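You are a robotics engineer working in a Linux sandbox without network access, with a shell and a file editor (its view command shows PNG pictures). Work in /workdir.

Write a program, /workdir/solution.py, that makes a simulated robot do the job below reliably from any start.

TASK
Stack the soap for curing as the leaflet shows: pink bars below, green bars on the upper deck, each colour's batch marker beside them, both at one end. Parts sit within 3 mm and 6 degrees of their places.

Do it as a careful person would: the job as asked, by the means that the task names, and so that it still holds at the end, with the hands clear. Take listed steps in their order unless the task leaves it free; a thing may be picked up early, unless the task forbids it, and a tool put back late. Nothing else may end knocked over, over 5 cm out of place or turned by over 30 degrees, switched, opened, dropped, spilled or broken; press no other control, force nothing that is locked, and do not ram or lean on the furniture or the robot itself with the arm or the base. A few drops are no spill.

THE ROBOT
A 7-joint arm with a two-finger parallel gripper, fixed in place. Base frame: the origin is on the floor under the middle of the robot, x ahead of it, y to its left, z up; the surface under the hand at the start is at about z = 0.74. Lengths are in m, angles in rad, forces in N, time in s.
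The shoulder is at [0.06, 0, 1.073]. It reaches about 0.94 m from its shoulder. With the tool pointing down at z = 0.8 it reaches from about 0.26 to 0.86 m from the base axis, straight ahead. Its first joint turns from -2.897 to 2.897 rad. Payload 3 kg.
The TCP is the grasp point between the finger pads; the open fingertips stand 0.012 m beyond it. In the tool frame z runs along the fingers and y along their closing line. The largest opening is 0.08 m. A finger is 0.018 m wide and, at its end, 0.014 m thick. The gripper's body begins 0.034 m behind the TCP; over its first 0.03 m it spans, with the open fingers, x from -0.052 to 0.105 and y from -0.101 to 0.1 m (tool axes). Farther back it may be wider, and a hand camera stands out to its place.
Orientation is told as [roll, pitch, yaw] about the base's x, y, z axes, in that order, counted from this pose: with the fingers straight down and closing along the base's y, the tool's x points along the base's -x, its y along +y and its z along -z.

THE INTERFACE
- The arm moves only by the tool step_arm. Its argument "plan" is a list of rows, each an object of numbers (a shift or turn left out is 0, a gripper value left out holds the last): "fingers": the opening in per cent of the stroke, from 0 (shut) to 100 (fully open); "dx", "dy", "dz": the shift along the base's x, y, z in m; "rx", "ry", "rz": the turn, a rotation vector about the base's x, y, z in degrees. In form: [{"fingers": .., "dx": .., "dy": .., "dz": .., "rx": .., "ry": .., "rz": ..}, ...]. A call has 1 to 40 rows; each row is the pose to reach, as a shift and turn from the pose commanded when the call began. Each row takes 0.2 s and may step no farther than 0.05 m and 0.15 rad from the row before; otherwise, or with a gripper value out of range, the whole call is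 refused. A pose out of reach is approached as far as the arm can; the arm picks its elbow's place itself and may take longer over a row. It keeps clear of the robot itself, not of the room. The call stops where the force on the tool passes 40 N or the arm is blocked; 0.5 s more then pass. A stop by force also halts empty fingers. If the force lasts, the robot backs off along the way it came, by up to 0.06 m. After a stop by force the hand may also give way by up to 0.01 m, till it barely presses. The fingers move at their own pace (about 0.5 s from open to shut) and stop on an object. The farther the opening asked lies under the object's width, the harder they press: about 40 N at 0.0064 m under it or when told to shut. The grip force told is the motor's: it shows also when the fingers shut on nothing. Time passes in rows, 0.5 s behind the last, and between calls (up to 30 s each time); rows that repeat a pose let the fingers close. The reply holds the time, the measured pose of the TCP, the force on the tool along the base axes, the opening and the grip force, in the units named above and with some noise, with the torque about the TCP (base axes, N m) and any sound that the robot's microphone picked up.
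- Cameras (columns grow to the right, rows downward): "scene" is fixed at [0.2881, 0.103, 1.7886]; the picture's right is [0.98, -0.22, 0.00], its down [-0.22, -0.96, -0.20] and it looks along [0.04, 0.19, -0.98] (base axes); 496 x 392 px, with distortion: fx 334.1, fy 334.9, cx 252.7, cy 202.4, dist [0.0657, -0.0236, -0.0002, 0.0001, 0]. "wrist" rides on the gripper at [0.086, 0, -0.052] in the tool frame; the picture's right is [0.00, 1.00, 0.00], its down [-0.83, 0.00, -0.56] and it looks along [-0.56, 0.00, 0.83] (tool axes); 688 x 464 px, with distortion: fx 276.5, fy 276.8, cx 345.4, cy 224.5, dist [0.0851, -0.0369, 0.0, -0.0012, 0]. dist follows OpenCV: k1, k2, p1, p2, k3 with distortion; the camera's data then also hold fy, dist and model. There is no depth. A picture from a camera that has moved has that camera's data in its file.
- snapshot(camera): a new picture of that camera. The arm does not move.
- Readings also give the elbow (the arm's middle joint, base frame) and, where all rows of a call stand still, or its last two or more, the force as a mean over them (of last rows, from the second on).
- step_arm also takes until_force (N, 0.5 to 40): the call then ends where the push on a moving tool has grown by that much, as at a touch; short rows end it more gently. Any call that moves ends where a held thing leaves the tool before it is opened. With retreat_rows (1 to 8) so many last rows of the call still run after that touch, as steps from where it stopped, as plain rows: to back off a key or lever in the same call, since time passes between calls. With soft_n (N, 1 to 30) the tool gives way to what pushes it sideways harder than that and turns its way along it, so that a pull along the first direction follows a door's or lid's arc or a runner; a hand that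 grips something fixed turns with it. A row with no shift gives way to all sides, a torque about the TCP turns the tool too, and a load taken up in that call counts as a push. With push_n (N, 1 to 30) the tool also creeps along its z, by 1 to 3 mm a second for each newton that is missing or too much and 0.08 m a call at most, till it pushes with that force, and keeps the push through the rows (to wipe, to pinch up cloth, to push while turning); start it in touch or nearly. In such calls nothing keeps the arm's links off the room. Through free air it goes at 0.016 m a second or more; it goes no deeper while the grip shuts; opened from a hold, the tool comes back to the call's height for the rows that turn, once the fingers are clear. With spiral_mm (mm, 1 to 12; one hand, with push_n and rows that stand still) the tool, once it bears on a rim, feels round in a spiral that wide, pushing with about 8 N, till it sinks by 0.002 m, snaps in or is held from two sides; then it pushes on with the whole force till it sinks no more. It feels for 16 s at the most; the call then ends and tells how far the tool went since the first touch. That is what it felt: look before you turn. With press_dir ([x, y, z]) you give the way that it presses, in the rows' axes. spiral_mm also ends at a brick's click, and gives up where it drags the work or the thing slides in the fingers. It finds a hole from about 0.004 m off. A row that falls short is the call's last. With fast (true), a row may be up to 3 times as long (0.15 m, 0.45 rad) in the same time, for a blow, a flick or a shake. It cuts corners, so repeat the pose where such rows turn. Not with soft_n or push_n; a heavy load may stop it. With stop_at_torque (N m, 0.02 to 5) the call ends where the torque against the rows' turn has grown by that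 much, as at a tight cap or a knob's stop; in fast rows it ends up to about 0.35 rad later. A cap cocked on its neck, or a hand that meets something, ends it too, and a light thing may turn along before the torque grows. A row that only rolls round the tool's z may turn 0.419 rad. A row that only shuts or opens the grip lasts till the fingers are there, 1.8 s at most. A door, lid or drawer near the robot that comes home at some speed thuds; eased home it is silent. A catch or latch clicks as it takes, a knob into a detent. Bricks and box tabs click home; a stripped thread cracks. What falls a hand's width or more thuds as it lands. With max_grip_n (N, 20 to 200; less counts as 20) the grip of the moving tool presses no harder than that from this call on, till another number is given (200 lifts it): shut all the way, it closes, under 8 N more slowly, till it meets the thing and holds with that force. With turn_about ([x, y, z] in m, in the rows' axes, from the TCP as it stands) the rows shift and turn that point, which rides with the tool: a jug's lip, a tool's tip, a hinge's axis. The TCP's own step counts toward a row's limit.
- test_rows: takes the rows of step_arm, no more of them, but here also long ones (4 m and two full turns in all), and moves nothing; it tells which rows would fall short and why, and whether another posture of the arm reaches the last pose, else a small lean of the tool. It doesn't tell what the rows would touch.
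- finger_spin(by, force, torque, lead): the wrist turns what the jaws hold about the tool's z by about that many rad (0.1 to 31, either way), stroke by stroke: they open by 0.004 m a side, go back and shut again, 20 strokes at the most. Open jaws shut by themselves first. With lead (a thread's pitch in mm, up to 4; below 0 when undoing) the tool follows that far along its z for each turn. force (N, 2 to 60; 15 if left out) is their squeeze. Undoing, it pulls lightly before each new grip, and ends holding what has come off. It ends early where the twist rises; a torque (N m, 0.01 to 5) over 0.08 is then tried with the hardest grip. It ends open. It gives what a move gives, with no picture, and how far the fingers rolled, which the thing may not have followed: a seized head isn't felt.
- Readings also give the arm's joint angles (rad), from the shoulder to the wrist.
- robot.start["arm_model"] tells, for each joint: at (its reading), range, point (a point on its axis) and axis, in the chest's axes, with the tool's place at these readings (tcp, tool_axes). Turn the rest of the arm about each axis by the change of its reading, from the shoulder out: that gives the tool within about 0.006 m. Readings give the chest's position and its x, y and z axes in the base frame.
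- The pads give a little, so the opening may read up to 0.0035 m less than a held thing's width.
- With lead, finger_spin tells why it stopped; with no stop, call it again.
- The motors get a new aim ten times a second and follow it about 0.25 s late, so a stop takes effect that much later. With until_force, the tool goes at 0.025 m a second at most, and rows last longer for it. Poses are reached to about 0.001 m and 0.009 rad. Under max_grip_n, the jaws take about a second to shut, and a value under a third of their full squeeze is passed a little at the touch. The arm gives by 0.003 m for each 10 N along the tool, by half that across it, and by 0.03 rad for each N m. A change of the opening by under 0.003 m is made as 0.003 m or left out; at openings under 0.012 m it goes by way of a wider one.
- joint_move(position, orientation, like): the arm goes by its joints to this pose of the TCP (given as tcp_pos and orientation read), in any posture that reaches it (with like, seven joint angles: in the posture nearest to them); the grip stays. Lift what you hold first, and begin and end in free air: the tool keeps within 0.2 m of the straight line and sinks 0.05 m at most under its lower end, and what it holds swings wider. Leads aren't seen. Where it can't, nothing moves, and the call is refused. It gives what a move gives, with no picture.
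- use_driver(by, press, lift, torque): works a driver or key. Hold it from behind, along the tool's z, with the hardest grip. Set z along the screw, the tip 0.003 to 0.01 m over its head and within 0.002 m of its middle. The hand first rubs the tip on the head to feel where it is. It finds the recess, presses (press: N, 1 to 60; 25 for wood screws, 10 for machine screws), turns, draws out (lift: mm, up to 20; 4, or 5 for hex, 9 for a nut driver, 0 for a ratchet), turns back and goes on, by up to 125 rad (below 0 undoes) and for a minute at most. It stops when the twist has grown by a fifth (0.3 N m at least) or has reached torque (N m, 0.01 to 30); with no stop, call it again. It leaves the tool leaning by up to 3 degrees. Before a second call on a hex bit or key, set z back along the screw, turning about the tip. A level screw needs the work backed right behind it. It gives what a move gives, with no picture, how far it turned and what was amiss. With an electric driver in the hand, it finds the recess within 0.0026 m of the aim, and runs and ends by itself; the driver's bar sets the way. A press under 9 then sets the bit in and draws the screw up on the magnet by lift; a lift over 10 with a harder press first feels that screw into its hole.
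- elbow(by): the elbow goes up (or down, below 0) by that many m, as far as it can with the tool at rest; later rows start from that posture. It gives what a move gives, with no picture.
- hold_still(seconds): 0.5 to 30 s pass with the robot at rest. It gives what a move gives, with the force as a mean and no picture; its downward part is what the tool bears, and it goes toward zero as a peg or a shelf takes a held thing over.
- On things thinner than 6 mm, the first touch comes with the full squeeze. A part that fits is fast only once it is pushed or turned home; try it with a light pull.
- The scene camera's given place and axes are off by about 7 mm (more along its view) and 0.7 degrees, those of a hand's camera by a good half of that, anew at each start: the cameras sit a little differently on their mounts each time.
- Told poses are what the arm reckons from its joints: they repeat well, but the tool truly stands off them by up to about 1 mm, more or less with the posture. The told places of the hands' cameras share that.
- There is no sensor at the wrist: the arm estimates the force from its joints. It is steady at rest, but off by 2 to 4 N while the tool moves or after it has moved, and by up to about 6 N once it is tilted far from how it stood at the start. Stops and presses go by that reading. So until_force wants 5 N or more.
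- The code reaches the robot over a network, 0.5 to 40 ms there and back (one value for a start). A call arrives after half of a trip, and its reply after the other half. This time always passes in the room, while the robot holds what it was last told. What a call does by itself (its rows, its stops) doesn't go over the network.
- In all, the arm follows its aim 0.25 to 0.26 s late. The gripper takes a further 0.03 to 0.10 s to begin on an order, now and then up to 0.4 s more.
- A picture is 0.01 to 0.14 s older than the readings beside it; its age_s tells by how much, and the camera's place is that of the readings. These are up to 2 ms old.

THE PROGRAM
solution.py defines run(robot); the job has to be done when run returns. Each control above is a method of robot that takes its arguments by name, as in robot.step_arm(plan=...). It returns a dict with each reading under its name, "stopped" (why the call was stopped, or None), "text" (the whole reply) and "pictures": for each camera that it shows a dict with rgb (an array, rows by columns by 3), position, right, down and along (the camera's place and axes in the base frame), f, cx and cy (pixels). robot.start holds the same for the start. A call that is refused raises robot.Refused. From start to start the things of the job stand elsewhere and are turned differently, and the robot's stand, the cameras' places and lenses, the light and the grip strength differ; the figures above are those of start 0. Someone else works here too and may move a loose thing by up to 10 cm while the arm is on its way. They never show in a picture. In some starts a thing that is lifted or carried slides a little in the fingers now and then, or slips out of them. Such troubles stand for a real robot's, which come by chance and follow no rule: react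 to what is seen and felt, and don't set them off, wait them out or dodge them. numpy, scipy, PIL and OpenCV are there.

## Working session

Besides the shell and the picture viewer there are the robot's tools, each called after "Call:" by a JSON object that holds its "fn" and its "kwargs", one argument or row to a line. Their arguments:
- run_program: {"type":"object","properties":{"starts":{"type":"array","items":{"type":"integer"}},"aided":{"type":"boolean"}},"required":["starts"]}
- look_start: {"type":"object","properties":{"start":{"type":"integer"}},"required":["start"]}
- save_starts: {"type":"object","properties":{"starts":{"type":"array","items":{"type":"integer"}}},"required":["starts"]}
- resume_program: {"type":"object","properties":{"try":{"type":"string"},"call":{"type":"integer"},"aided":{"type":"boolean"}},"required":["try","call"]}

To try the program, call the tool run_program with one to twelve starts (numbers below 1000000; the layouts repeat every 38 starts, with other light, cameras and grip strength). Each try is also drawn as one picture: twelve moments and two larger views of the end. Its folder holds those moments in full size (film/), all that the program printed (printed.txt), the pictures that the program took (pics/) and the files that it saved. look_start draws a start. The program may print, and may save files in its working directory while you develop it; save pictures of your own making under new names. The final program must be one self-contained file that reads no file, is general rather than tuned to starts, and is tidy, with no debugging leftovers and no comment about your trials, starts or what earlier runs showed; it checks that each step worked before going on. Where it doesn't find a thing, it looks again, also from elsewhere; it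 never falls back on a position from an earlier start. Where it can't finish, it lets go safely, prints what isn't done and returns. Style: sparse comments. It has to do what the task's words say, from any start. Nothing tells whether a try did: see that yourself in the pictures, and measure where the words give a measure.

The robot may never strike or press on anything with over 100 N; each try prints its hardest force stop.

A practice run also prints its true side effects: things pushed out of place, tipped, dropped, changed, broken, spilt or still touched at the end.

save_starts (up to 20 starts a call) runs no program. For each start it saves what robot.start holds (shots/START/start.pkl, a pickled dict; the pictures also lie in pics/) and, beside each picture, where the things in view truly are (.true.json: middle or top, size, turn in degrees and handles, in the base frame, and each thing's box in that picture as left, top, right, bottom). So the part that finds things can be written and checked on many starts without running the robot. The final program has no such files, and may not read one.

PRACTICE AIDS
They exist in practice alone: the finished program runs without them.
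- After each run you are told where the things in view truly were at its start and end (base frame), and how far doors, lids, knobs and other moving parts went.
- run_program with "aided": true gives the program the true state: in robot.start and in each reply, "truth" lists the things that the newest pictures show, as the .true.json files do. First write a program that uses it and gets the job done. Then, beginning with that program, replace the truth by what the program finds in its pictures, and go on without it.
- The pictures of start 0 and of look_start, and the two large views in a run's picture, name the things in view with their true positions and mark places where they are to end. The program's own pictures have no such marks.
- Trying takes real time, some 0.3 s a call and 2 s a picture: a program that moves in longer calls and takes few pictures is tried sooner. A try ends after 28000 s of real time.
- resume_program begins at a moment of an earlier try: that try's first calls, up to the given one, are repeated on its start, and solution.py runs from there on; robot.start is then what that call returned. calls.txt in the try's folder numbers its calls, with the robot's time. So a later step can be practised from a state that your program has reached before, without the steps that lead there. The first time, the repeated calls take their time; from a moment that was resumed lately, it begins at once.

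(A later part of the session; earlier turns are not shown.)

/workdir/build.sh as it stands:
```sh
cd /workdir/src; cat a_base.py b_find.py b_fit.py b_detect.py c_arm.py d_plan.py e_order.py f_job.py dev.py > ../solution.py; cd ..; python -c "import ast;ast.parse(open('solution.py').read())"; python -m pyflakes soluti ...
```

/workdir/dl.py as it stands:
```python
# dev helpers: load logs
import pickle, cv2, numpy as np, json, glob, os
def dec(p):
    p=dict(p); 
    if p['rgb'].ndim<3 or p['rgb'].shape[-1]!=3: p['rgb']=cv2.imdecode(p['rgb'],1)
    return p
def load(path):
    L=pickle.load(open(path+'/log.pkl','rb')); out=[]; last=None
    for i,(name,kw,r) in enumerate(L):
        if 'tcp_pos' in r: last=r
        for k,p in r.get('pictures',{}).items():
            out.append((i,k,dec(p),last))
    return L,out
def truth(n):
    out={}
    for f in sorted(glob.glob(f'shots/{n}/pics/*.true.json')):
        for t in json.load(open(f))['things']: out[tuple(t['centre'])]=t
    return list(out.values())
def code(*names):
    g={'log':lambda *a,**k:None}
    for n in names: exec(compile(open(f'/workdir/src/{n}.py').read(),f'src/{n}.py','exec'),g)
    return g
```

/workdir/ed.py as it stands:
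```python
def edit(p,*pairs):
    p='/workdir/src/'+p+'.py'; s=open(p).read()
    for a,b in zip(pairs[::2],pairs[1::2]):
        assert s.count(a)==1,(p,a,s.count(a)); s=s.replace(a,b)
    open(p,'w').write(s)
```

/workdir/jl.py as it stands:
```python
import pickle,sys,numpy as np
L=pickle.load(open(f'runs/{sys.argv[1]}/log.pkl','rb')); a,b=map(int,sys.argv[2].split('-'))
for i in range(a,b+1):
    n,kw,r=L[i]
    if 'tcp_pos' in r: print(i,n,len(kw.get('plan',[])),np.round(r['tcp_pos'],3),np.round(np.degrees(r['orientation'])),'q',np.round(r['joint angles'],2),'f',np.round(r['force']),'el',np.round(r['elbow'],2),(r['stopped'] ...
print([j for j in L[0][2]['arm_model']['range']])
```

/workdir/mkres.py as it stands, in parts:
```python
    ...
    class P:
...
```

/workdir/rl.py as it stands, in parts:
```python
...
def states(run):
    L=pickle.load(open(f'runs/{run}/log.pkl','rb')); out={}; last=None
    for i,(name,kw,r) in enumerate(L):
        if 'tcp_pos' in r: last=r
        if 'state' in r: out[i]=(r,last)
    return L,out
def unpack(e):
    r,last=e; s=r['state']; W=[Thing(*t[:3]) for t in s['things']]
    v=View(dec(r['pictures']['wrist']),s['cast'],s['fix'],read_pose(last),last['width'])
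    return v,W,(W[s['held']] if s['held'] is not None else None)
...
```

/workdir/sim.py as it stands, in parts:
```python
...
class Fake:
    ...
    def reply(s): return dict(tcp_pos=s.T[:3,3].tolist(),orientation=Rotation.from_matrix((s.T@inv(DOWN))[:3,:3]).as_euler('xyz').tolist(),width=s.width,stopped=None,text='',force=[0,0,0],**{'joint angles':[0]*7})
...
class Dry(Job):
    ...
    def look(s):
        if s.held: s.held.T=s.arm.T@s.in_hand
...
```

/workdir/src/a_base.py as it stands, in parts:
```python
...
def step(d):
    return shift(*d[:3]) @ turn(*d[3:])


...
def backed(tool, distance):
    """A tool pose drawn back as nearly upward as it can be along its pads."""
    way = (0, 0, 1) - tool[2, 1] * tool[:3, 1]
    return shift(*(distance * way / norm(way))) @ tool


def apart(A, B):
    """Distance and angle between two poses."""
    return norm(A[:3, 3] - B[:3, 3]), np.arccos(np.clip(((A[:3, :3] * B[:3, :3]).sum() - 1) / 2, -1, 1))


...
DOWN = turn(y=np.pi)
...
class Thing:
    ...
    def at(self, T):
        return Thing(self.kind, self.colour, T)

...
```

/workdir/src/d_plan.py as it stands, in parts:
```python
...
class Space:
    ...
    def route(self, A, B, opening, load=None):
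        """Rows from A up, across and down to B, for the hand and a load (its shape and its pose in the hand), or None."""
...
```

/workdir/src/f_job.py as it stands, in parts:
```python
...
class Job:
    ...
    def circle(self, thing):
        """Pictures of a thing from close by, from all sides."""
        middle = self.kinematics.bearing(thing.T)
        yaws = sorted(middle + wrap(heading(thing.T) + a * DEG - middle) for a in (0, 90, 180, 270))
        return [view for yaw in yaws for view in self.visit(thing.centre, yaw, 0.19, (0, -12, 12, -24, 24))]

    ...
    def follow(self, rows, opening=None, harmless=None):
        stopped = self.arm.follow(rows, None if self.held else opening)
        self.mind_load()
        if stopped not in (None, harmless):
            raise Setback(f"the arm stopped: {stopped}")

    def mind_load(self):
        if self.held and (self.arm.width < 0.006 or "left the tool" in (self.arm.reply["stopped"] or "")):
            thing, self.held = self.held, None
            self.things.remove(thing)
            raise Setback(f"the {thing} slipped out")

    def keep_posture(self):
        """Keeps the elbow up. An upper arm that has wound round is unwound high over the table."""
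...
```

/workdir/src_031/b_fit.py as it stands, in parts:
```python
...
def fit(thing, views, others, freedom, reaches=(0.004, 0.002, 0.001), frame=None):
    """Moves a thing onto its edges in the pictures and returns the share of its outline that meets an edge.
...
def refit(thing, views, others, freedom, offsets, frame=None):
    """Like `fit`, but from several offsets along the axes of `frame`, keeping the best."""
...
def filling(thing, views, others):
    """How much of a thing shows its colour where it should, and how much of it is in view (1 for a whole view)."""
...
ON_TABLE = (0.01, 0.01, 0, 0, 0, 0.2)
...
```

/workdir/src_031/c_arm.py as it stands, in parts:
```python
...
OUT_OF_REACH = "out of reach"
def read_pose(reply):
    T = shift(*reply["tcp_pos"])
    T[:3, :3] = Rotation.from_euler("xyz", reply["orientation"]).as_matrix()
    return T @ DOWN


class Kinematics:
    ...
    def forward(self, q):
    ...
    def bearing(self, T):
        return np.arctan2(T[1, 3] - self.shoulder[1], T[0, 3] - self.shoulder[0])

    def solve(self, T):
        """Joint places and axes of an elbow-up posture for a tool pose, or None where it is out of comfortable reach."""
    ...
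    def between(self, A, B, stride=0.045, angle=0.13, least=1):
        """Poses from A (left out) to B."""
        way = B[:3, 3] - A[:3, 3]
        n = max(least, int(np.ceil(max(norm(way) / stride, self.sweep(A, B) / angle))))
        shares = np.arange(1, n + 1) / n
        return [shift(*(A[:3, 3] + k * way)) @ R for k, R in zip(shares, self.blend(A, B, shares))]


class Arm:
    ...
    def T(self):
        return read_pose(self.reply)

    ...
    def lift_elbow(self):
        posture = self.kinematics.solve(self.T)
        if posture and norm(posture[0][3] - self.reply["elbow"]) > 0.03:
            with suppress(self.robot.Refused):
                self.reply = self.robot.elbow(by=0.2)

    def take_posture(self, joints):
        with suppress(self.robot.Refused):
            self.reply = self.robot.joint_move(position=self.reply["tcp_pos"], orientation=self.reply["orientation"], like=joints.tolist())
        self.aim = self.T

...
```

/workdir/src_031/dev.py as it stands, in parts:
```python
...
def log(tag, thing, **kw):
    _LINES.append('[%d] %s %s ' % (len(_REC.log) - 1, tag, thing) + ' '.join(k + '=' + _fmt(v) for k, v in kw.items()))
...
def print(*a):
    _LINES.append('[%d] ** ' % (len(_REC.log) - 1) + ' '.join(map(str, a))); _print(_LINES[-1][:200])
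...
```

View /workdir/v/a.png

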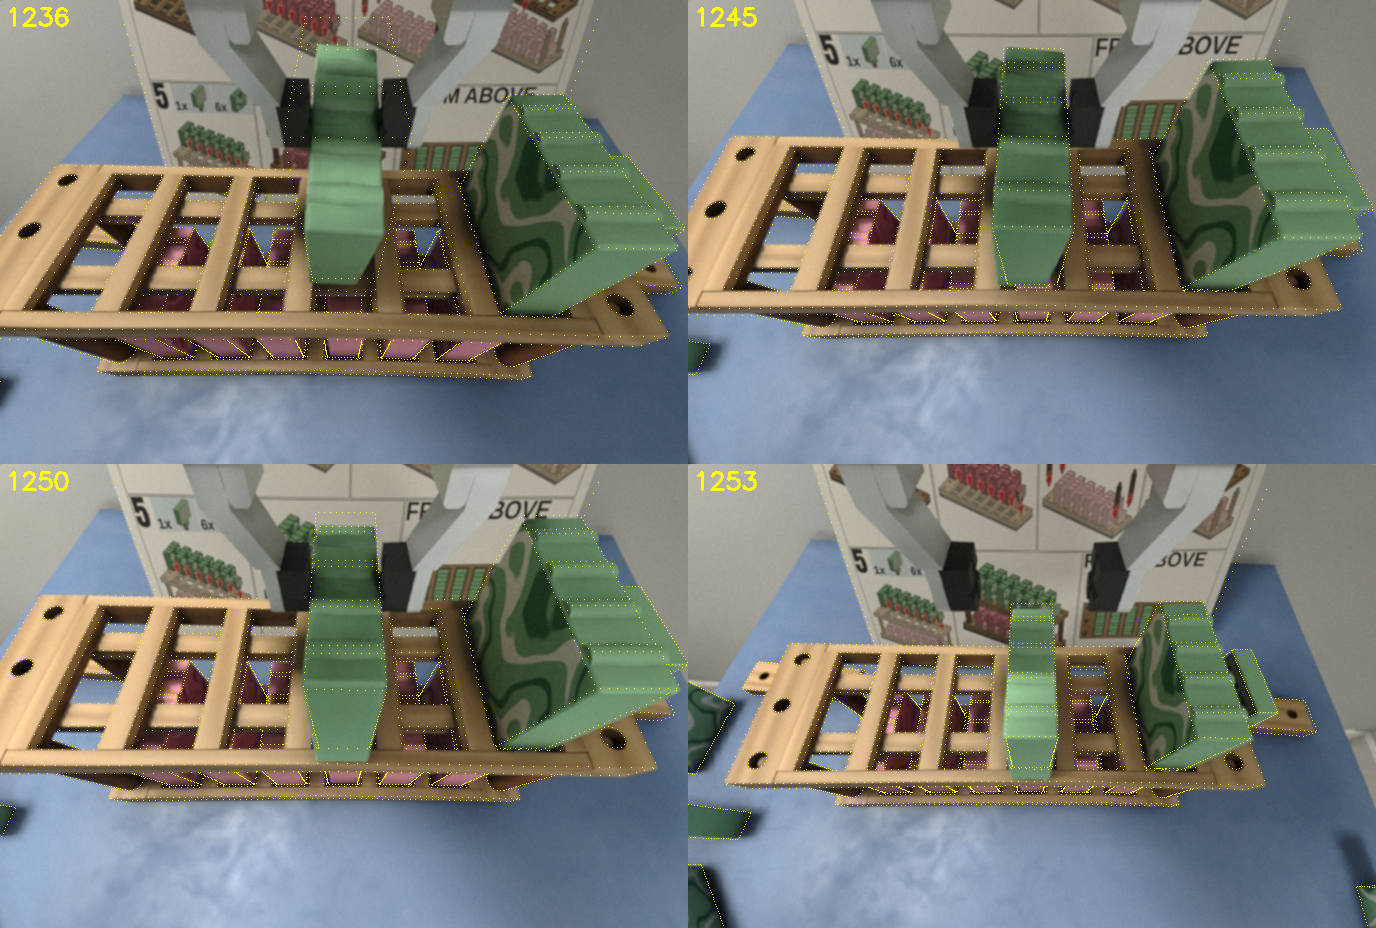

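```bash
cd /workdir; cat > t84.py <<'E'
import glob,re,numpy as np,collections
R=collections.defaultdict(list)
for f in sorted(glob.glob('runs/0[23]*/log.txt')):
    if int(f[5:8])<24: continue
    last=None
    for l in open(f):
        m=re.match(r'\[(\d+)\] down (?:\w+ )?(bar|marker|post|deck) .*short=([-\d.]+)',l)
        if m: last=(m[2],float(m[3]),f[5:-8],m[1])
        if re.match(r'\[\d+\] put ',l) and last: R[last[0]].append(last[1:]); last=None
for k,v in R.items():
    a=np.array([x[0] for x in v]); print(k,len(a),np.percentile(a,[0,1,50,99,100]).round(1),[x for x in v if abs(x[0])>1.8])
E
python t84.py
```

```text
bar 568 [-3.1 -1.1 -0.   1.1  3.7] [(3.67, '031_start164', '1249'), (-2.95, '031_start166', '1248'), (-3.12, '031_start166', '1352'), (-2.15, '031_start167', '910'), (1.84, '031_start191', '678'), (1.94, '032_start27', '354')]
post 202 [-0.9 -0.5 -0.1  0.5  1.2] []
marker 111 [-8.1 -5.4  0.   1.   1.3] [(-8.1, '024_start158', '166'), (-3.81, '024_start161', '150'), (-4.57, '030_start190', '169'), (-3.25, '030_start237', '163'), (-2.63, '030_start266', '197'), (-2.45, '031_start164', '913'), (-2.11, '031_start165', '1002'), (-4.23, '031_start166', '661'), (-2.99, '031_start170', '116'), (-3.85, '031_start194', '303'), (-5.46, '032_start22', '181'), (-1.99, '032_start27', '153')]
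deck 41 [-25.8 -18.9   0.    0.6   0.7] [(-8.39, '031_start194', '701'), (-25.85, '031_start194', '736')]
```

```bash
cd /workdir; export OMP_NUM_THREADS=1 OPENBLAS_NUM_THREADS=1; cat > t85.py <<'E'
from rl import *
import re,multiprocessing as mp
SEATS=[(0, 0.008 * s, 0.004 * abs(s), 0.09 * s, 0, 0) for s in (0, -1, 1)]
def one(run):
    out=[]
    try: L,S=states(run); txt=open(f'runs/{run}/log.txt').read()
    except Exception: return out
    for i in sorted({int(m[1]) for m in re.finditer(r'\[(\d+)\] stock ',txt)})[1:8]:
        ks=[k for k in S if k<=i][-8:]; s=S[ks[-1]][0]['state']
        if s['held'] is not None or any(S[k][0]['state']['held'] is not None for k in ks): continue
        V=[unpack(S[k])[0] for k in ks]; W=unpack(S[ks[-1]])[1]
        deck=any(e[0]=='deck' and e[3] for e in s['things'])
        for t,e in zip(W,s['things']):
            if t.kind=='bar' and e[3] and (t.colour=='green' or not deck):
                o=[x for x in W if x is not t]; r=[]
                for d in SEATS:
                    b=t.at(t.T@step(d)); r.append(fit(b,V,o,ON_TABLE))
                out.append((run,i,r[0],max(r[1:])))
    return out
if __name__=='__main__':
    runs=[os.path.basename(d) for d in sorted(glob.glob('runs/03[012]_start*'))]
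    with mp.Pool(2) as P: R=[x for r in P.map(one,runs,1) for x in r]
    a=np.array([r[2:] for r in R]); print(len(a)); print('seated',np.percentile(a[:,0],[0,1,5,25,50]).round(2)); print('gain',np.percentile(a[:,1]-a[:,0],[50,90,99,100]).round(2))
    for r in sorted(R,key=lambda r:r[2]-r[3])[:12]: print(r[0],r[1],np.round(r[2:],2))
    print()
    for r in sorted(R,key=lambda r:r[2])[:12]: print(r[0],r[1],np.round(r[2:],2))
E
time python t85.py
```

```text
182
seated [0.55 0.57 0.62 0.72 0.76]
gain [-0.37 -0.27 -0.22 -0.17]
032_start24 355 [0.57 0.4 ]
032_start24 407 [0.55 0.37]
031_start164 1010 [0.72 0.5 ]
030_start190 348 [0.66 0.42]
031_start194 533 [0.72 0.48]
031_start194 639 [0.75 0.5 ]
032_start24 355 [0.59 0.35]
031_start193 383 [0.75 0.5 ]
032_start24 407 [0.58 0.33]
032_start28 390 [0.58 0.32]
031_start193 201 [0.75 0.49]
031_start193 320 [0.73 0.47]

032_start24 407 [0.55 0.37]
030_start308 343 [0.56 0.27]
032_start24 355 [0.57 0.4 ]
032_start28 390 [0.58 0.32]
032_start24 407 [0.58 0.33]
032_start24 355 [0.59 0.35]
032_start28 302 [0.6 0.3]
032_start22 385 [0.6  0.31]
030_start190 348 [0.61 0.34]
032_start24 407 [0.62 0.29]
032_start27 313 [0.63 0.3 ]
030_start190 348 [0.63 0.33]
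real	0m49.620s
user	1m32.346s
sys	0m2.466s
```

```bash
cd /workdir; cp -r src src_032; cat > /tmp/e.py <<'E'
from ed import edit
edit('f_job',
'''PROBES = 0.0025''','''SEATED = 0.003
# A bar sits in its slot, or rides with one end on a rail.
SEATS = [(0, 0.008 * s, 0.004 * abs(s), 0.09 * s, 0, 0) for s in (0, -1, 1)]
PROBES = 0.0025''',
'''    def take_stock(self, views):
''','''    def measure(self, thing, views):
        """A copy of a standing or lying thing, fitted to the pictures, and its support by them."""
        found, others = thing.at(thing.T), self.others(thing, self.held)
        if thing.kind == "bar" and thing.done:
            return found, refit(found, views, others, ON_TABLE, SEATS, thing.T)
        return found, fit(found, views, others, ON_TABLE)

    def take_stock(self, views):
''',
'''                trial, others = thing.at(thing.T), self.others(thing, self.held)
                support = fit(trial, views, others, ON_TABLE)
                fill, seen = filling(trial, views, others)
''','''                trial, support = self.measure(thing, views)
                fill, seen = filling(trial, views, self.others(thing, self.held))
''',
'''        views, found, pegged = [self.look()], thing.at(thing.T), thing.kind in ("marker", "post")
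        support = fit(found, views, self.others(thing), ON_TABLE)
        if support < (0.63 if pegged else 0.3):
            found.T = thing.T
            support = fit(found, self.circle(thing) or views, self.others(thing), ON_TABLE)
''','''        views, pegged = [self.look()], thing.kind in ("marker", "post")
        found, support = self.measure(thing, views)
        if support < (0.63 if pegged else 0.5 if thing.kind == "bar" else 0.3):
            found, support = self.measure(thing, self.circle(thing) or views)
''',
'if short < 0.0045 or not place.depth:','if short < SEATED or not place.depth:',
'abs(short) > 0.0045 or','abs(short) > SEATED or',
'''        rows = self.route(T, opening, low=True)
        log("travel", self.held, rows=len(rows or ()), top=1000 * max(P[2, 3] for P in rows or [T]))
        stopped = rows and self.arm.follow(rows, None if self.held else opening)
        self.mind_load()
''','''        for low in (True, False):
            rows = self.route(T, opening, low)
            log("travel", self.held, rows=len(rows or ()), top=1000 * max(P[2, 3] for P in rows or [T]))
            stopped = rows and self.arm.follow(rows, None if self.held else opening)
            self.mind_load()
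            if stopped != OUT_OF_REACH:
                break
            # The wrist may have wound to its limit; the way back unwinds it.
            back = rows[np.argmin([sum(apart(P, self.arm.aim)) for P in rows])::-1]
            self.follow(self.kinematics.between(self.arm.aim, back[0]) + back, opening, OUT_OF_REACH)
''',
'''backed(self.arm.aim, height), 0.015))''','''backed(self.arm.aim, height), 0.015), harmless=OUT_OF_REACH)''')
E
python /tmp/e.py; sh build.sh; export OMP_NUM_THREADS=1 OPENBLAS_NUM_THREADS=1; python sim.py 3 7
```

```text
3 21 moves 18s 1009 rows low 21/21 0.1s n=21 pB5 pB5 P>deck pM4/25,25 gB/15,15>table gM4/30,30 gB4
7 19 moves 11s 891 rows low 19/19 0.1s n=21 pM/20,20 pB4 pB4 gB5 gB5/15,15
```

```bash
cd /workdir; sed -n '326,336p' runs/032_start22/calls.txt | cut -c1-140; python mkres.py 032_start22 328
```

```text
326 611.5 s step_arm
327 612.8 s step_arm
328 612.9 s snapshot
329 616.1 s step_arm
330 616.1 s snapshot
331 619.2 s step_arm
332 620.1 s step_arm
333 621.0 s step_arm
334 625.9 s step_arm
335 627.6 s step_arm
336 628.5 s step_arm
state from call 328
```

Call:
{"fn": "resume_program", "kwargs": {
  "try": "032_start22",
  "call": 328
}}

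```text
start 22: the program ran to its end; ended at 775 s after 148 calls; force stops 0; side effects: none; picture: runs/033_start22/film.png
truly, at the start (base frame, m): rack base middle [0.423, 0.422, 0.754], turned -45.0 degrees; upper deck middle [0.309, 0.317, 0.749], turned -47.0 degrees; rack post middle [0.295, 0.623, 0.804], turned 45.0 degrees; rack post middle [0.261, 0.657, 0.804], turned 45.0 degrees; rack post middle [0.616, 0.302, 0.804], turned 45.0 degrees; rack post middle [0.65, 0.268, 0.804], turned 45.0 degrees; pink soap bar middle [0.135, 0.451, 0.773], turned 49.0 degrees; pink soap bar middle [0.038, 0.534, 0.773], turned 52.0 degrees; pink soap bar middle [0.476, 0.099, 0.773], turned 46.0 degrees; pink soap bar middle [0.19, 0.581, 0.773], turned 30.0 degrees; pink soap bar middle [0.522, 0.213, 0.773], turned 37.0 degrees; pink soap bar middle [0.635, 0.169, 0.773], turned -138.0 degrees; pink batch marker middle [0.173, 0.675, 0.748], turned 154.0 degrees; green soap bar middle [0.067, 0.487, 0.773], turned 35.0 degrees; green soap bar middle [0.43, 0.138, 0.773], turned 45.0 degrees; green soap bar middle [0.546, 0.079, 0.773], turned 32.0 degrees
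truly, at the end (base frame, m): rack base middle [0.423, 0.422, 0.754], turned -45.0 degrees; upper deck middle [0.422, 0.423, 0.872], turned -45.0 degrees; rack post middle [0.34, 0.562, 0.815], turned 57.0 degrees; rack post middle [0.283, 0.505, 0.815], turned 26.0 degrees; rack post middle [0.561, 0.339, 0.815], turned 88.0 degrees; rack post middle [0.504, 0.283, 0.815], turned 68.0 degrees; pink soap bar middle [0.504, 0.34, 0.793], turned 45.0 degrees; pink soap bar middle [0.34, 0.505, 0.793], turned 44.0 degrees; pink soap bar middle [0.405, 0.44, 0.793], turned 45.0 degrees; pink soap bar middle [0.439, 0.406, 0.793], turned 46.0 degrees; pink soap bar middle [0.373, 0.471, 0.793], turned 46.0 degrees; pink soap bar middle [0.47, 0.374, 0.793], turned -135.0 degrees; pink batch marker middle [0.533, 0.312, 0.78], turned 44.0 degrees; green soap bar middle [0.373, 0.472, 0.906], turned 45.0 degrees; green soap bar middle [0.503, 0.341, 0.906], turned 47.0 degrees; green soap bar middle [0.437, 0.408, 0.906], turned 45.0 degrees
[12] ** Setback: the arm doesn't get there: out of reach.
[57] ** Setback: the arm doesn't get there: out of reach.
[148] ** Not finished: can't find the green bar.
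149 calls, 43 pictures, 261 s, cpu 85 s
```

```bash
cd /workdir; python jl.py 033_start22 0-75 | cut -c1-175; grep -v offer runs/033_start22/log.txt | cut -c1-150 | grep -v "stock" | head -40
```

```text
0 start 0 [0.092 0.368 1.049] [ 0. -0.  0.] q [ 1.32 -0.54  0.16  2.66  0.09  1.02  1.41] f [0. 0. 0.] el [ 0.02 -0.09  1.39]  
1 hold_still 0 [0.46  0.367 0.981] [-0. -0. 45.] q [ 0.63  0.09  0.11  2.2  -0.02  0.85 -0.02] f [ 1.  1. -2.] el [0.14 0.07 1.38]  
2 step_arm 10 [0.56  0.168 0.853] [  0. -15.  49.] q [ 0.35  0.28  0.01  2.42  0.51  0.25 -0.98] f [-1.  0. -1.] el [0.22 0.06 1.35]  
4 step_arm 4 [0.562 0.17  0.799] [  0. -15.  49.] q [ 0.28  0.44  0.1   2.37  0.67  0.14 -1.14] f [ 1.  0. -0.] el [0.26 0.07 1.32]  
5 step_arm 1 [0.562 0.17  0.799] [  0. -15.  49.] q [ 0.28  0.44  0.1   2.37  0.67  0.14 -1.14] f [ 1. -0. -0.] el [0.26 0.07 1.32]  
6 step_arm 2 [0.562 0.169 0.824] [  0. -15.  49.] q [ 0.32  0.37  0.05  2.39  0.62  0.19 -1.09] f [ 0.  1. -2.] el [0.24 0.06 1.34]  
7 step_arm 20 [0.14 0.42 0.83] [  0. -15.  49.] q [ 1.15  0.42  0.5   2.33  2.12 -0.44 -1.47] f [ 1.  0. -2.] el [0.1  0.19 1.33]  
8 step_arm 20 [0.122 0.548 0.828] [  0. -15.  49.] q [ 1.58  0.69 -0.02  1.69  2.85 -0.57 -2.21] f [ 0.  0. -2.] el [0.06 0.26 1.26]  
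9 step_arm 20 [0.417 0.161 0.829] [  0. -15.  49.] q [-0.33  0.4   0.87  2.41  2.4  -0.29 -2.84] f [-0.  2. -2.] el [0.24 0.   1.34]  
10 step_arm 6 [0.562 0.17  0.83 ] [  0. -15.  49.] q [-0.26  0.75  0.73  1.82  2.51 -0.57 -3.21] f [-1.  1. -3.] el [ 0.32 -0.01  1.26]  
11 step_arm 17 [0.561 0.17  0.863] [  0. -15.  49.] q [-0.13  0.62  0.53  1.8   2.86 -0.57 -3.5 ] f [ 0.  0. -4.] el [0.3  0.01 1.29]  
12 step_arm 2 [0.56  0.169 0.874] [ -1. -16.  49.] q [-0.14  0.59  0.53  1.82  2.86 -0.57 -3.49] f [-1.  0. -3.] el [0.3  0.01 1.3 ]  
13 step_arm 1 [0.56  0.169 0.874] [ -1. -16.  49.] q [-0.14  0.59  0.53  1.82  2.86 -0.57 -3.49] f [-1.  0. -3.] el [0.3  0.01 1.3 ]  
14 elbow 0 [0.56  0.169 0.874] [ -1. -16.  49.] q [-0.14  0.59  0.53  1.82  2.86 -0.57 -3.49] f [-0.  0. -3.] el [0.3  0.01 1.3 ]  
15 step_arm 20 [0.559 0.169 0.884] [ -1. -16.  49.] q [-0.15  0.56  0.55  1.84  2.86 -0.57 -3.48] f [ 0.  0. -2.] el [0.29 0.01 1.3 ]  
17 elbow 0 [0.559 0.169 0.884] [ -1. -16.  49.] q [-0.15  0.56  0.55  1.84  2.86 -0.57 -3.48] f [ 0.  0. -2.] el [0.29 0.01 1.3 ]  
18 step_arm 20 [0.557 0.169 0.894] [ -2. -17.  49.] q [-0.17  0.54  0.57  1.85  2.87 -0.57 -3.49] f [ 0.  0. -2.] el [0.29 0.01 1.31]  
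20 elbow 0 [0.557 0.169 0.894] [ -2. -17.  49.] q [-0.17  0.54  0.57  1.85  2.87 -0.57 -3.49] f [ 0.  0. -2.] el [0.29 0.01 1.31]  
21 step_arm 20 [0.556 0.169 0.9  ] [ -2. -17.  49.] q [-0.18  0.52  0.58  1.86  2.87 -0.57 -3.49] f [ 0.  1. -3.] el [0.28 0.01 1.31]  
23 elbow 0 [0.556 0.169 0.9  ] [ -2. -17.  49.] q [-0.18  0.52  0.58  1.86  2.87 -0.57 -3.49] f [ 0.  0. -3.] el [0.28 0.   1.31]  
24 step_arm 20 [0.555 0.168 0.907] [ -2. -18.  49.] q [-0.2   0.5   0.6   1.87  2.88 -0.57 -3.49] f [ 2.  0. -4.] el [0.28 0.   1.32]  
26 elbow 0 [0.555 0.168 0.907] [ -2. -18.  49.] q [-0.2   0.5   0.6   1.87  2.88 -0.57 -3.49] f [ 2.  0. -3.] el [0.28 0.   1.32]  
27 step_arm 20 [0.555 0.169 0.909] [ -2. -18.  49.] q [-0.21  0.5   0.6   1.87  2.88 -0.57 -3.49] f [ 1.  0. -4.] el [0.28 0.   1.32]  
29 elbow 0 [0.555 0.169 0.909] [ -2. -18.  49.] q [-0.2   0.5   0.6   1.87  2.88 -0.57 -3.49] f [ 1.  0. -4.] el [0.28 0.   1.32]  
30 step_arm 10 [0.555 0.169 0.912] [ -2. -18.  49.] q [-0.21  0.5   0.61  1.87  2.88 -0.57 -3.49] f [ 1.  0. -4.] el [0.28 0.   1.32]  
32 elbow 0 [0.555 0.169 0.911] [ -2. -18.  49.] q [-0.21  0.5   0.61  1.87  2.88 -0.57 -3.49] f [ 1.  0. -4.] el [0.28 0.   1.32]  
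33 step_arm 10 [0.555 0.168 0.914] [ -3. -18.  49.] q [-0.21  0.49  0.61  1.88  2.87 -0.57 -3.49] f [ 0.  0. -4.] el [0.27 0.   1.32]  
35 elbow 0 [0.555 0.168 0.914] [ -3. -18.  49.] q [-0.21  0.49  0.61  1.88  2.87 -0.57 -3.49] f [ 0.  0. -4.] el [0.27 0.   1.32]  
36 step_arm 10 [0.554 0.169 0.916] [ -3. -18.  49.] q [-0.21  0.48  0.61  1.88  2.88 -0.58 -3.49] f [ 0.  0. -4.] el [0.27 0.   1.32]  
38 elbow 0 [0.554 0.169 0.916] [ -3. -18.  49.] q [-0.21  0.48  0.61  1.88  2.88 -0.58 -3.49] f [ 0.  0. -4.] el [0.27 0.   1.32]  
39 step_arm 13 [0.554 0.169 0.918] [ -3. -18.  49.] q [-0.21  0.48  0.61  1.88  2.88 -0.58 -3.49] f [-0.  0. -4.] el [0.27 0.   1.32]  
41 elbow 0 [0.554 0.169 0.918] [ -3. -18.  49.] q [-0.21  0.48  0.61  1.88  2.88 -0.58 -3.49] f [-0.  0. -4.] el [0.27 0.   1.32]  
42 step_arm 16 [0.554 0.168 0.919] [ -3. -19.  49.] q [-0.22  0.47  0.62  1.89  2.88 -0.56 -3.49] f [ 0.  0. -3.] el [0.27 0.   1.32]  
44 elbow 0 [0.554 0.168 0.919] [ -3. -19.  50.] q [-0.23  0.47  0.62  1.89  2.88 -0.57 -3.49] f [ 0.  0. -3.] el [0.27 0.   1.32]  
45 step_arm 17 [0.442 0.147 0.832] [  0. -15.  -0.] q [ 0.4   0.34  0.16  2.33  2.51 -0.31 -2.01] f [ 2. -0. -4.] el [0.22 0.08 1.34]  
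46 elbow 0 [0.442 0.147 0.832] [  0. -15.  -0.] q [ 0.4   0.34  0.16  2.33  2.51 -0.31 -2.01] f [ 2. -0. -4.] el [0.22 0.08 1.34]  
48 step_arm 4 [0.442 0.147 0.804] [  0. -15.  -1.] q [ 0.55  0.4   0.03  2.34  2.44 -0.24 -1.89] f [ 0.  1. -1.] el [0.23 0.11 1.33]  
49 step_arm 1 [0.442 0.148 0.799] [  0. -15.  -0.] q [ 0.58  0.41  0.    2.34  2.43 -0.22 -1.87] f [ 0.  1. -0.] el [0.23 0.11 1.33] stopped in row 1: the force on 
50 step_arm 1 [0.442 0.148 0.799] [  0. -15.  -0.] q [ 0.58  0.41  0.    2.34  2.43 -0.22 -1.87] f [ 0.  0. -1.] el [0.23 0.11 1.33]  
51 step_arm 4 [0.442 0.148 0.849] [  0. -15.  -0.] q [ 0.31  0.3   0.25  2.33  2.51 -0.36 -2.02] f [-0.  1. -1.] el [0.22 0.07 1.35]  
53 elbow 0 [0.443 0.148 0.849] [  0. -15.  -0.] q [ 0.31  0.3   0.26  2.33  2.51 -0.36 -2.02] f [-0.  1. -1.] el [0.22 0.07 1.35]  
54 step_arm 20 [0.442 0.147 0.951] [  0. -15.  -0.] q [ 0.01  0.1   0.49  2.26  2.83 -0.57 -2.4 ] f [ 1.  2. -2.] el [0.16 0.04 1.38]  
55 step_arm 3 [0.442 0.149 0.89 ] [  0. -15.  -1.] q [ 0.11  0.22  0.44  2.31  2.63 -0.45 -2.17] f [ 1.  1. -1.] el [0.2  0.05 1.36]  
56 step_arm 20 [0.442 0.147 0.951] [  0. -15.  -0.] q [ 0.12  0.1   0.37  2.26  2.85 -0.57 -2.43] f [ 1.  1. -3.] el [0.16 0.04 1.38]  
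57 step_arm 3 [0.442 0.148 0.954] [  1. -15.  -1.] q [ 0.12  0.09  0.37  2.26  2.86 -0.57 -2.44] f [ 0.  1. -2.] el [0.16 0.04 1.38]  
58 step_arm 1 [0.441 0.148 0.956] [  1. -15.  -1.] q [ 0.11  0.09  0.37  2.26  2.87 -0.58 -2.44] f [ 0.  0. -2.] el [0.16 0.04 1.38]  
59 elbow 0 [0.442 0.148 0.956] [  1. -15.  -1.] q [ 0.11  0.09  0.37  2.26  2.87 -0.58 -2.44] f [ 0.  0. -2.] el [0.16 0.04 1.38]  
60 step_arm 13 [0.441 0.148 0.96 ] [  1. -16.  -1.] q [ 0.11  0.07  0.37  2.27  2.87 -0.57 -2.44] f [ 1.  0. -2.] el [0.16 0.04 1.38]  
62 elbow 0 [0.442 0.147 0.959] [  1. -16.  -1.] q [ 0.11  0.07  0.37  2.27  2.88 -0.57 -2.45] f [ 1.  1. -2.] el [0.16 0.04 1.38]  
63 step_arm 17 [0.442 0.147 0.963] [  1. -16.  -1.] q [ 0.08  0.06  0.41  2.26  2.88 -0.58 -2.45] f [ 1.  0. -2.] el [0.15 0.04 1.38]  
65 elbow 0 [0.442 0.147 0.963] [  1. -16.  -1.] q [ 0.08  0.06  0.41  2.26  2.88 -0.58 -2.45] f [ 1.  0. -2.] el [0.15 0.04 1.38]  
66 step_arm 17 [0.442 0.147 0.963] [  1. -16.  -1.] q [ 0.08  0.06  0.41  2.26  2.88 -0.58 -2.45] f [ 1.  0. -2.] el [0.15 0.04 1.38]  
68 elbow 0 [0.442 0.147 0.963] [  1. -16.  -1.] q [ 0.08  0.06  0.41  2.26  2.88 -0.58 -2.45] f [ 1.  0. -2.] el [0.15 0.04 1.38]  
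69 step_arm 12 [0.442 0.147 0.963] [  1. -16.  -1.] q [ 0.08  0.06  0.41  2.26  2.88 -0.58 -2.45] f [ 1.  0. -2.] el [0.15 0.04 1.38]  
71 elbow 0 [0.442 0.147 0.963] [  1. -16.  -1.] q [ 0.08  0.06  0.41  2.26  2.88 -0.58 -2.45] f [ 1.  0. -2.] el [0.15 0.04 1.38]  
72 step_arm 20 [0.442 0.147 0.963] [  1. -16.  -1.] q [ 0.08  0.06  0.41  2.26  2.88 -0.58 -2.45] f [ 1.  0. -2.] el [0.15 0.04 1.38]  
74 elbow 0 [0.442 0.147 0.963] [  1. -16.  -1.] q [ 0.08  0.06  0.41  2.26  2.88 -0.58 -2.45] f [ 1.  0. -2.] el [0.15 0.04 1.38]  
75 step_arm 12 [0.442 0.147 0.963] [  1. -16.  -1.] q [ 0.08  0.06  0.41  2.26  2.88 -0.58 -2.45] f [ 1.  0. -2.] el [0.15 0.04 1.38]  
[[-2.86234, 2.86234], [-1.72788, 1.72788], [-2.86234, 2.86234], [0.10472, 3.03687], [-2.86234, 2.86234], [-0.57596, 3.12414], [-3.64774, 2.07694]]
[1] MOVE green bar cost=5.17 to=('bar', 'green')
[1] travel None rows=10 top=981.10
[3] locate green bar kept=0.64 best=0.85 moved=1.9mm/0.4°
[5] grip green bar width=25.90 off=(0.1 0.4 0.8) r=(0.3 0.0 0.2) lean=15.00 at=(0.0 35.0 58.5)
[6] travel green bar rows=48 top=972.42
[10] travel green bar rows=17 top=1047.30
[12] ** Setback: the arm doesn't get there: out of reach.
[43] MOVE green bar cost=2.23 to=table
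[44] travel green bar rows=17 top=918.80
[47] load green bar first=1.14 sup=1.15 gain=5.15 d=(0.0 0.0 -0.0) r=(-0.0 -0.0 0.0) n=128
[49] down green bar off=(-1.1 -0.2 -5.0) r=(0.1 -0.0 0.4) touched=True short=-0.00 f=(0.0 0.6 -0.4)
[52] put green bar sup=0.81 d=(1.4 1.8 0.0) r=(0.0 0.0 -0.6)
[53] travel None rows=20 top=974.25
[55] travel None rows=21 top=990.66
[57] ** Setback: the arm doesn't get there: out of reach.
[148] ** Not finished: can't find the green bar.
```

View /workdir/runs/033_start22/film.png

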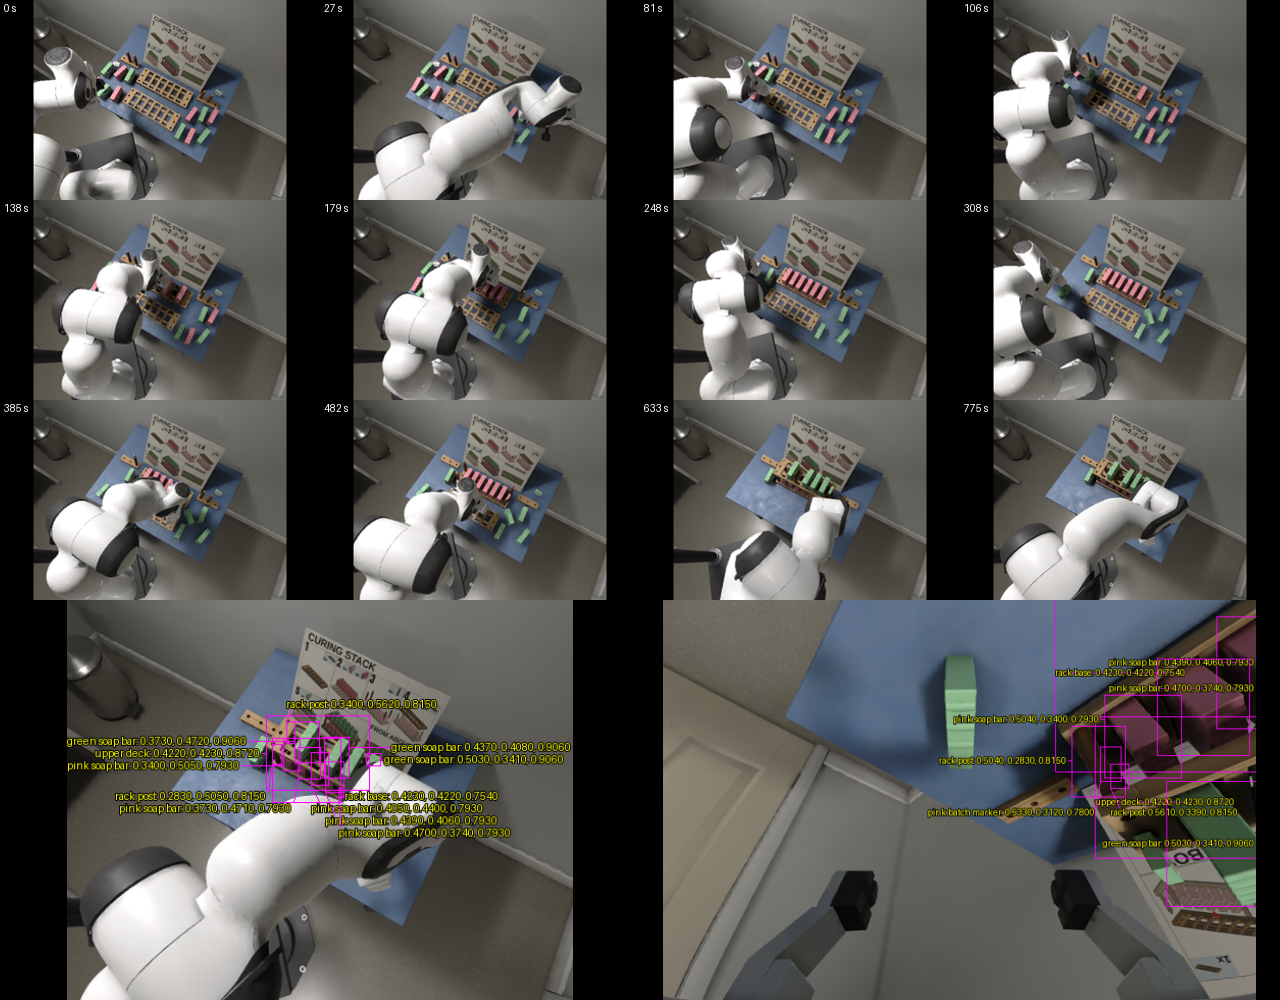

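```bash
cd /workdir; cat > /tmp/e.py <<'E'
from ed import edit
edit('c_arm',
'''    def split(self, T):''','''    def stiff_rise(self, q, height):
        """Tool poses straight up to a height, for which the wrist only has to straighten a little."""
        q, poses = np.array(q), []
        for _ in range(20):
            T, points, axes = self.forward(q)
            poses.append(T)
            if T[2, 3] > height:
                break
            J = np.cross(axes, T[:3, 3] - points).T
            q[[0, 1, 3]] += np.linalg.solve(J[:, [0, 1, 3]], (0, 0, 0.025) + 0.06 * q[5] * J[:, 5])
            q[5] *= 0.94
        return poses

    def split(self, T):''',
'''    def follow(self, poses, opening=None, **options):''','''    @property
    def flipped(self):
        """Whether the wrist has turned over and run against a limit."""
        q = np.array(self.reply["joint angles"])
        return abs(q[4]) > 1.6 and abs(q[4:, None] - self.kinematics.range[4:]).min() < 0.04

    def follow(self, poses, opening=None, **options):''',
'''        with suppress(self.robot.Refused):
            self.reply = self.robot.joint_move(position=self.reply["tcp_pos"], orientation=self.reply["orientation"], like=joints.tolist())
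''','''        T = self.kinematics.forward(joints)[0] @ DOWN
        angles = Rotation.from_matrix(T[:3, :3]).as_euler("xyz")
        with suppress(self.robot.Refused):
            self.reply = self.robot.joint_move(position=T[:3, 3].tolist(), orientation=angles.tolist(), like=joints.tolist())
''')
edit('f_job',
'''        """Keeps the elbow up. An upper arm that has wound round is unwound high over the table."""
        self.arm.lift_elbow()
        if self.arm.wound and not self.held:
            joints = np.array([self.kinematics.bearing(self.planner.table.T), -0.25, 0, 2.1, 0, 1.29, 0])
            rows = self.route(self.kinematics.forward(joints)[0], 0.08)
            log("unwind", None, rows=len(rows or ()), q=self.arm.reply["joint angles"])
            if rows and not self.arm.follow(rows):
                self.arm.take_posture(joints)
                log("unwound", None, q=self.arm.reply["joint angles"])
''','''        """Keeps the elbow up. A wrist or an upper arm that has wound round is unwound high over the table."""
        joints, rows = np.array([self.kinematics.bearing(self.planner.table.T), -0.25, 0, 2.1, 0, 1.29, 0]), None
        if self.arm.flipped:
            rows = self.kinematics.stiff_rise(self.arm.reply["joint angles"], 1.13)
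        else:
            self.arm.lift_elbow()
            if self.arm.wound and not self.held:
                rows = self.route(self.kinematics.forward(joints)[0], 0.08)
        if rows:
            log("unwind", None, rows=len(rows), q=self.arm.reply["joint angles"])
            self.follow(rows, harmless=OUT_OF_REACH)
            if self.arm.T[2, 3] > 1.1:
                self.arm.take_posture(joints)
                self.mind_load()
            log("unwound", None, q=self.arm.reply["joint angles"])
''',
'''        self.keep_posture()
        for low in (True, False):
            rows''','''        for low in (True, False):
            self.keep_posture()
            rows''',
'''            if stopped != OUT_OF_REACH:
                break
            # The wrist may have wound to its limit; the way back unwinds it.
            back = rows[np.argmin([sum(apart(P, self.arm.aim)) for P in rows])::-1]
            self.follow(self.kinematics.between(self.arm.aim, back[0]) + back, opening, OUT_OF_REACH)
''','''            if not (stopped and self.arm.flipped):
                break
''')
E
python /tmp/e.py; export OMP_NUM_THREADS=1 OPENBLAS_NUM_THREADS=1; cat > t86.py <<'E'
from rl import *
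L=pickle.load(open('runs/033_start22/log.pkl','rb')); K=Kinematics(L[0][2])
for i in (8,11,54):
    r=L[i][2]; P=[read_pose(r)]+K.stiff_rise(r['joint angles'],1.13)
    print(i,len(P),np.round(P[-1][:3,3]-P[0][:3,3],3),'lean',np.degrees(np.arccos(-P[-1][2,2])).round(),np.round([apart(a,b) for a,b in zip(P,P[1:])],3).T)
E
python t86.py; python mkres.py 032_start22 328
```

```text
8 15 [-0.001 -0.009  0.323] lean 55.0 [[0.001 0.025 0.025 0.025 0.025 0.025 0.025 0.025 0.025 0.025 0.025 0.025
  0.025 0.025]
 [0.002 0.052 0.054 0.056 0.057 0.058 0.059 0.059 0.06  0.06  0.06  0.06
  0.059 0.059]]
11 13 [-0.008 -0.     0.273] lean 52.0 [[0.001 0.025 0.025 0.025 0.025 0.025 0.025 0.025 0.025 0.025 0.025 0.025]
 [0.001 0.069 0.07  0.07  0.07  0.07  0.07  0.069 0.069 0.068 0.067 0.065]]
54 10 [-0.007 -0.     0.199] lean 55.0 [[0.001 0.025 0.025 0.025 0.025 0.025 0.025 0.025 0.025]
 [0.002 0.092 0.091 0.09  0.089 0.088 0.085 0.083 0.08 ]]
state from call 328
```

Call:
{"fn": "resume_program", "kwargs": {
  "try": "032_start22",
  "call": 328
}}

```text
start 22: the program ran to its end; ended at 699 s after 98 calls; force stops 0; side effects: none; picture: runs/034_start22/film.png
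truly, at the start (base frame, m): rack base middle [0.423, 0.422, 0.754], turned -45.0 degrees; upper deck middle [0.309, 0.317, 0.749], turned -47.0 degrees; rack post middle [0.295, 0.623, 0.804], turned 45.0 degrees; rack post middle [0.261, 0.657, 0.804], turned 45.0 degrees; rack post middle [0.616, 0.302, 0.804], turned 45.0 degrees; rack post middle [0.65, 0.268, 0.804], turned 45.0 degrees; pink soap bar middle [0.135, 0.451, 0.773], turned 49.0 degrees; pink soap bar middle [0.038, 0.534, 0.773], turned 52.0 degrees; pink soap bar middle [0.476, 0.099, 0.773], turned 46.0 degrees; pink soap bar middle [0.19, 0.581, 0.773], turned 30.0 degrees; pink soap bar middle [0.522, 0.213, 0.773], turned 37.0 degrees; pink soap bar middle [0.635, 0.169, 0.773], turned -138.0 degrees; pink batch marker middle [0.173, 0.675, 0.748], turned 154.0 degrees; green soap bar middle [0.067, 0.487, 0.773], turned 35.0 degrees; green soap bar middle [0.43, 0.138, 0.773], turned 45.0 degrees; green soap bar middle [0.546, 0.079, 0.773], turned 32.0 degrees
truly, at the end (base frame, m): rack base middle [0.423, 0.422, 0.754], turned -45.0 degrees; upper deck middle [0.422, 0.423, 0.872], turned -45.0 degrees; rack post middle [0.34, 0.562, 0.815], turned 57.0 degrees; rack post middle [0.283, 0.505, 0.815], turned 26.0 degrees; rack post middle [0.561, 0.339, 0.815], turned 88.0 degrees; rack post middle [0.504, 0.283, 0.815], turned 68.0 degrees; pink soap bar middle [0.504, 0.34, 0.793], turned 45.0 degrees; pink soap bar middle [0.34, 0.505, 0.793], turned 44.0 degrees; pink soap bar middle [0.405, 0.44, 0.793], turned 45.0 degrees; pink soap bar middle [0.439, 0.406, 0.793], turned 46.0 degrees; pink soap bar middle [0.373, 0.471, 0.793], turned 46.0 degrees; pink soap bar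 middle [0.47, 0.374, 0.793], turned -135.0 degrees; pink batch marker middle [0.533, 0.312, 0.78], turned 44.0 degrees; green soap bar middle [0.373, 0.472, 0.906], turned 45.0 degrees; green soap bar middle [0.503, 0.341, 0.906], turned 47.0 degrees; green soap bar middle [0.437, 0.408, 0.906], turned 45.0 degrees
[10] ** Setback: the arm doesn't get there: out of reach.
[43] ** Setback: the arm doesn't get there: out of reach.
[48] ** Setback: the arm doesn't get there: out of reach.
[53] ** Setback: the arm doesn't get there: out of reach.
[58] ** Setback: the arm doesn't get there: out of reach.
[63] ** Setback: the arm doesn't get there: out of reach.
[68] ** Setback: the arm doesn't get there: out of reach.
[75] ** Not finished: too many setbacks.
76 calls, 11 pictures, 159 s, cpu 7 s
```

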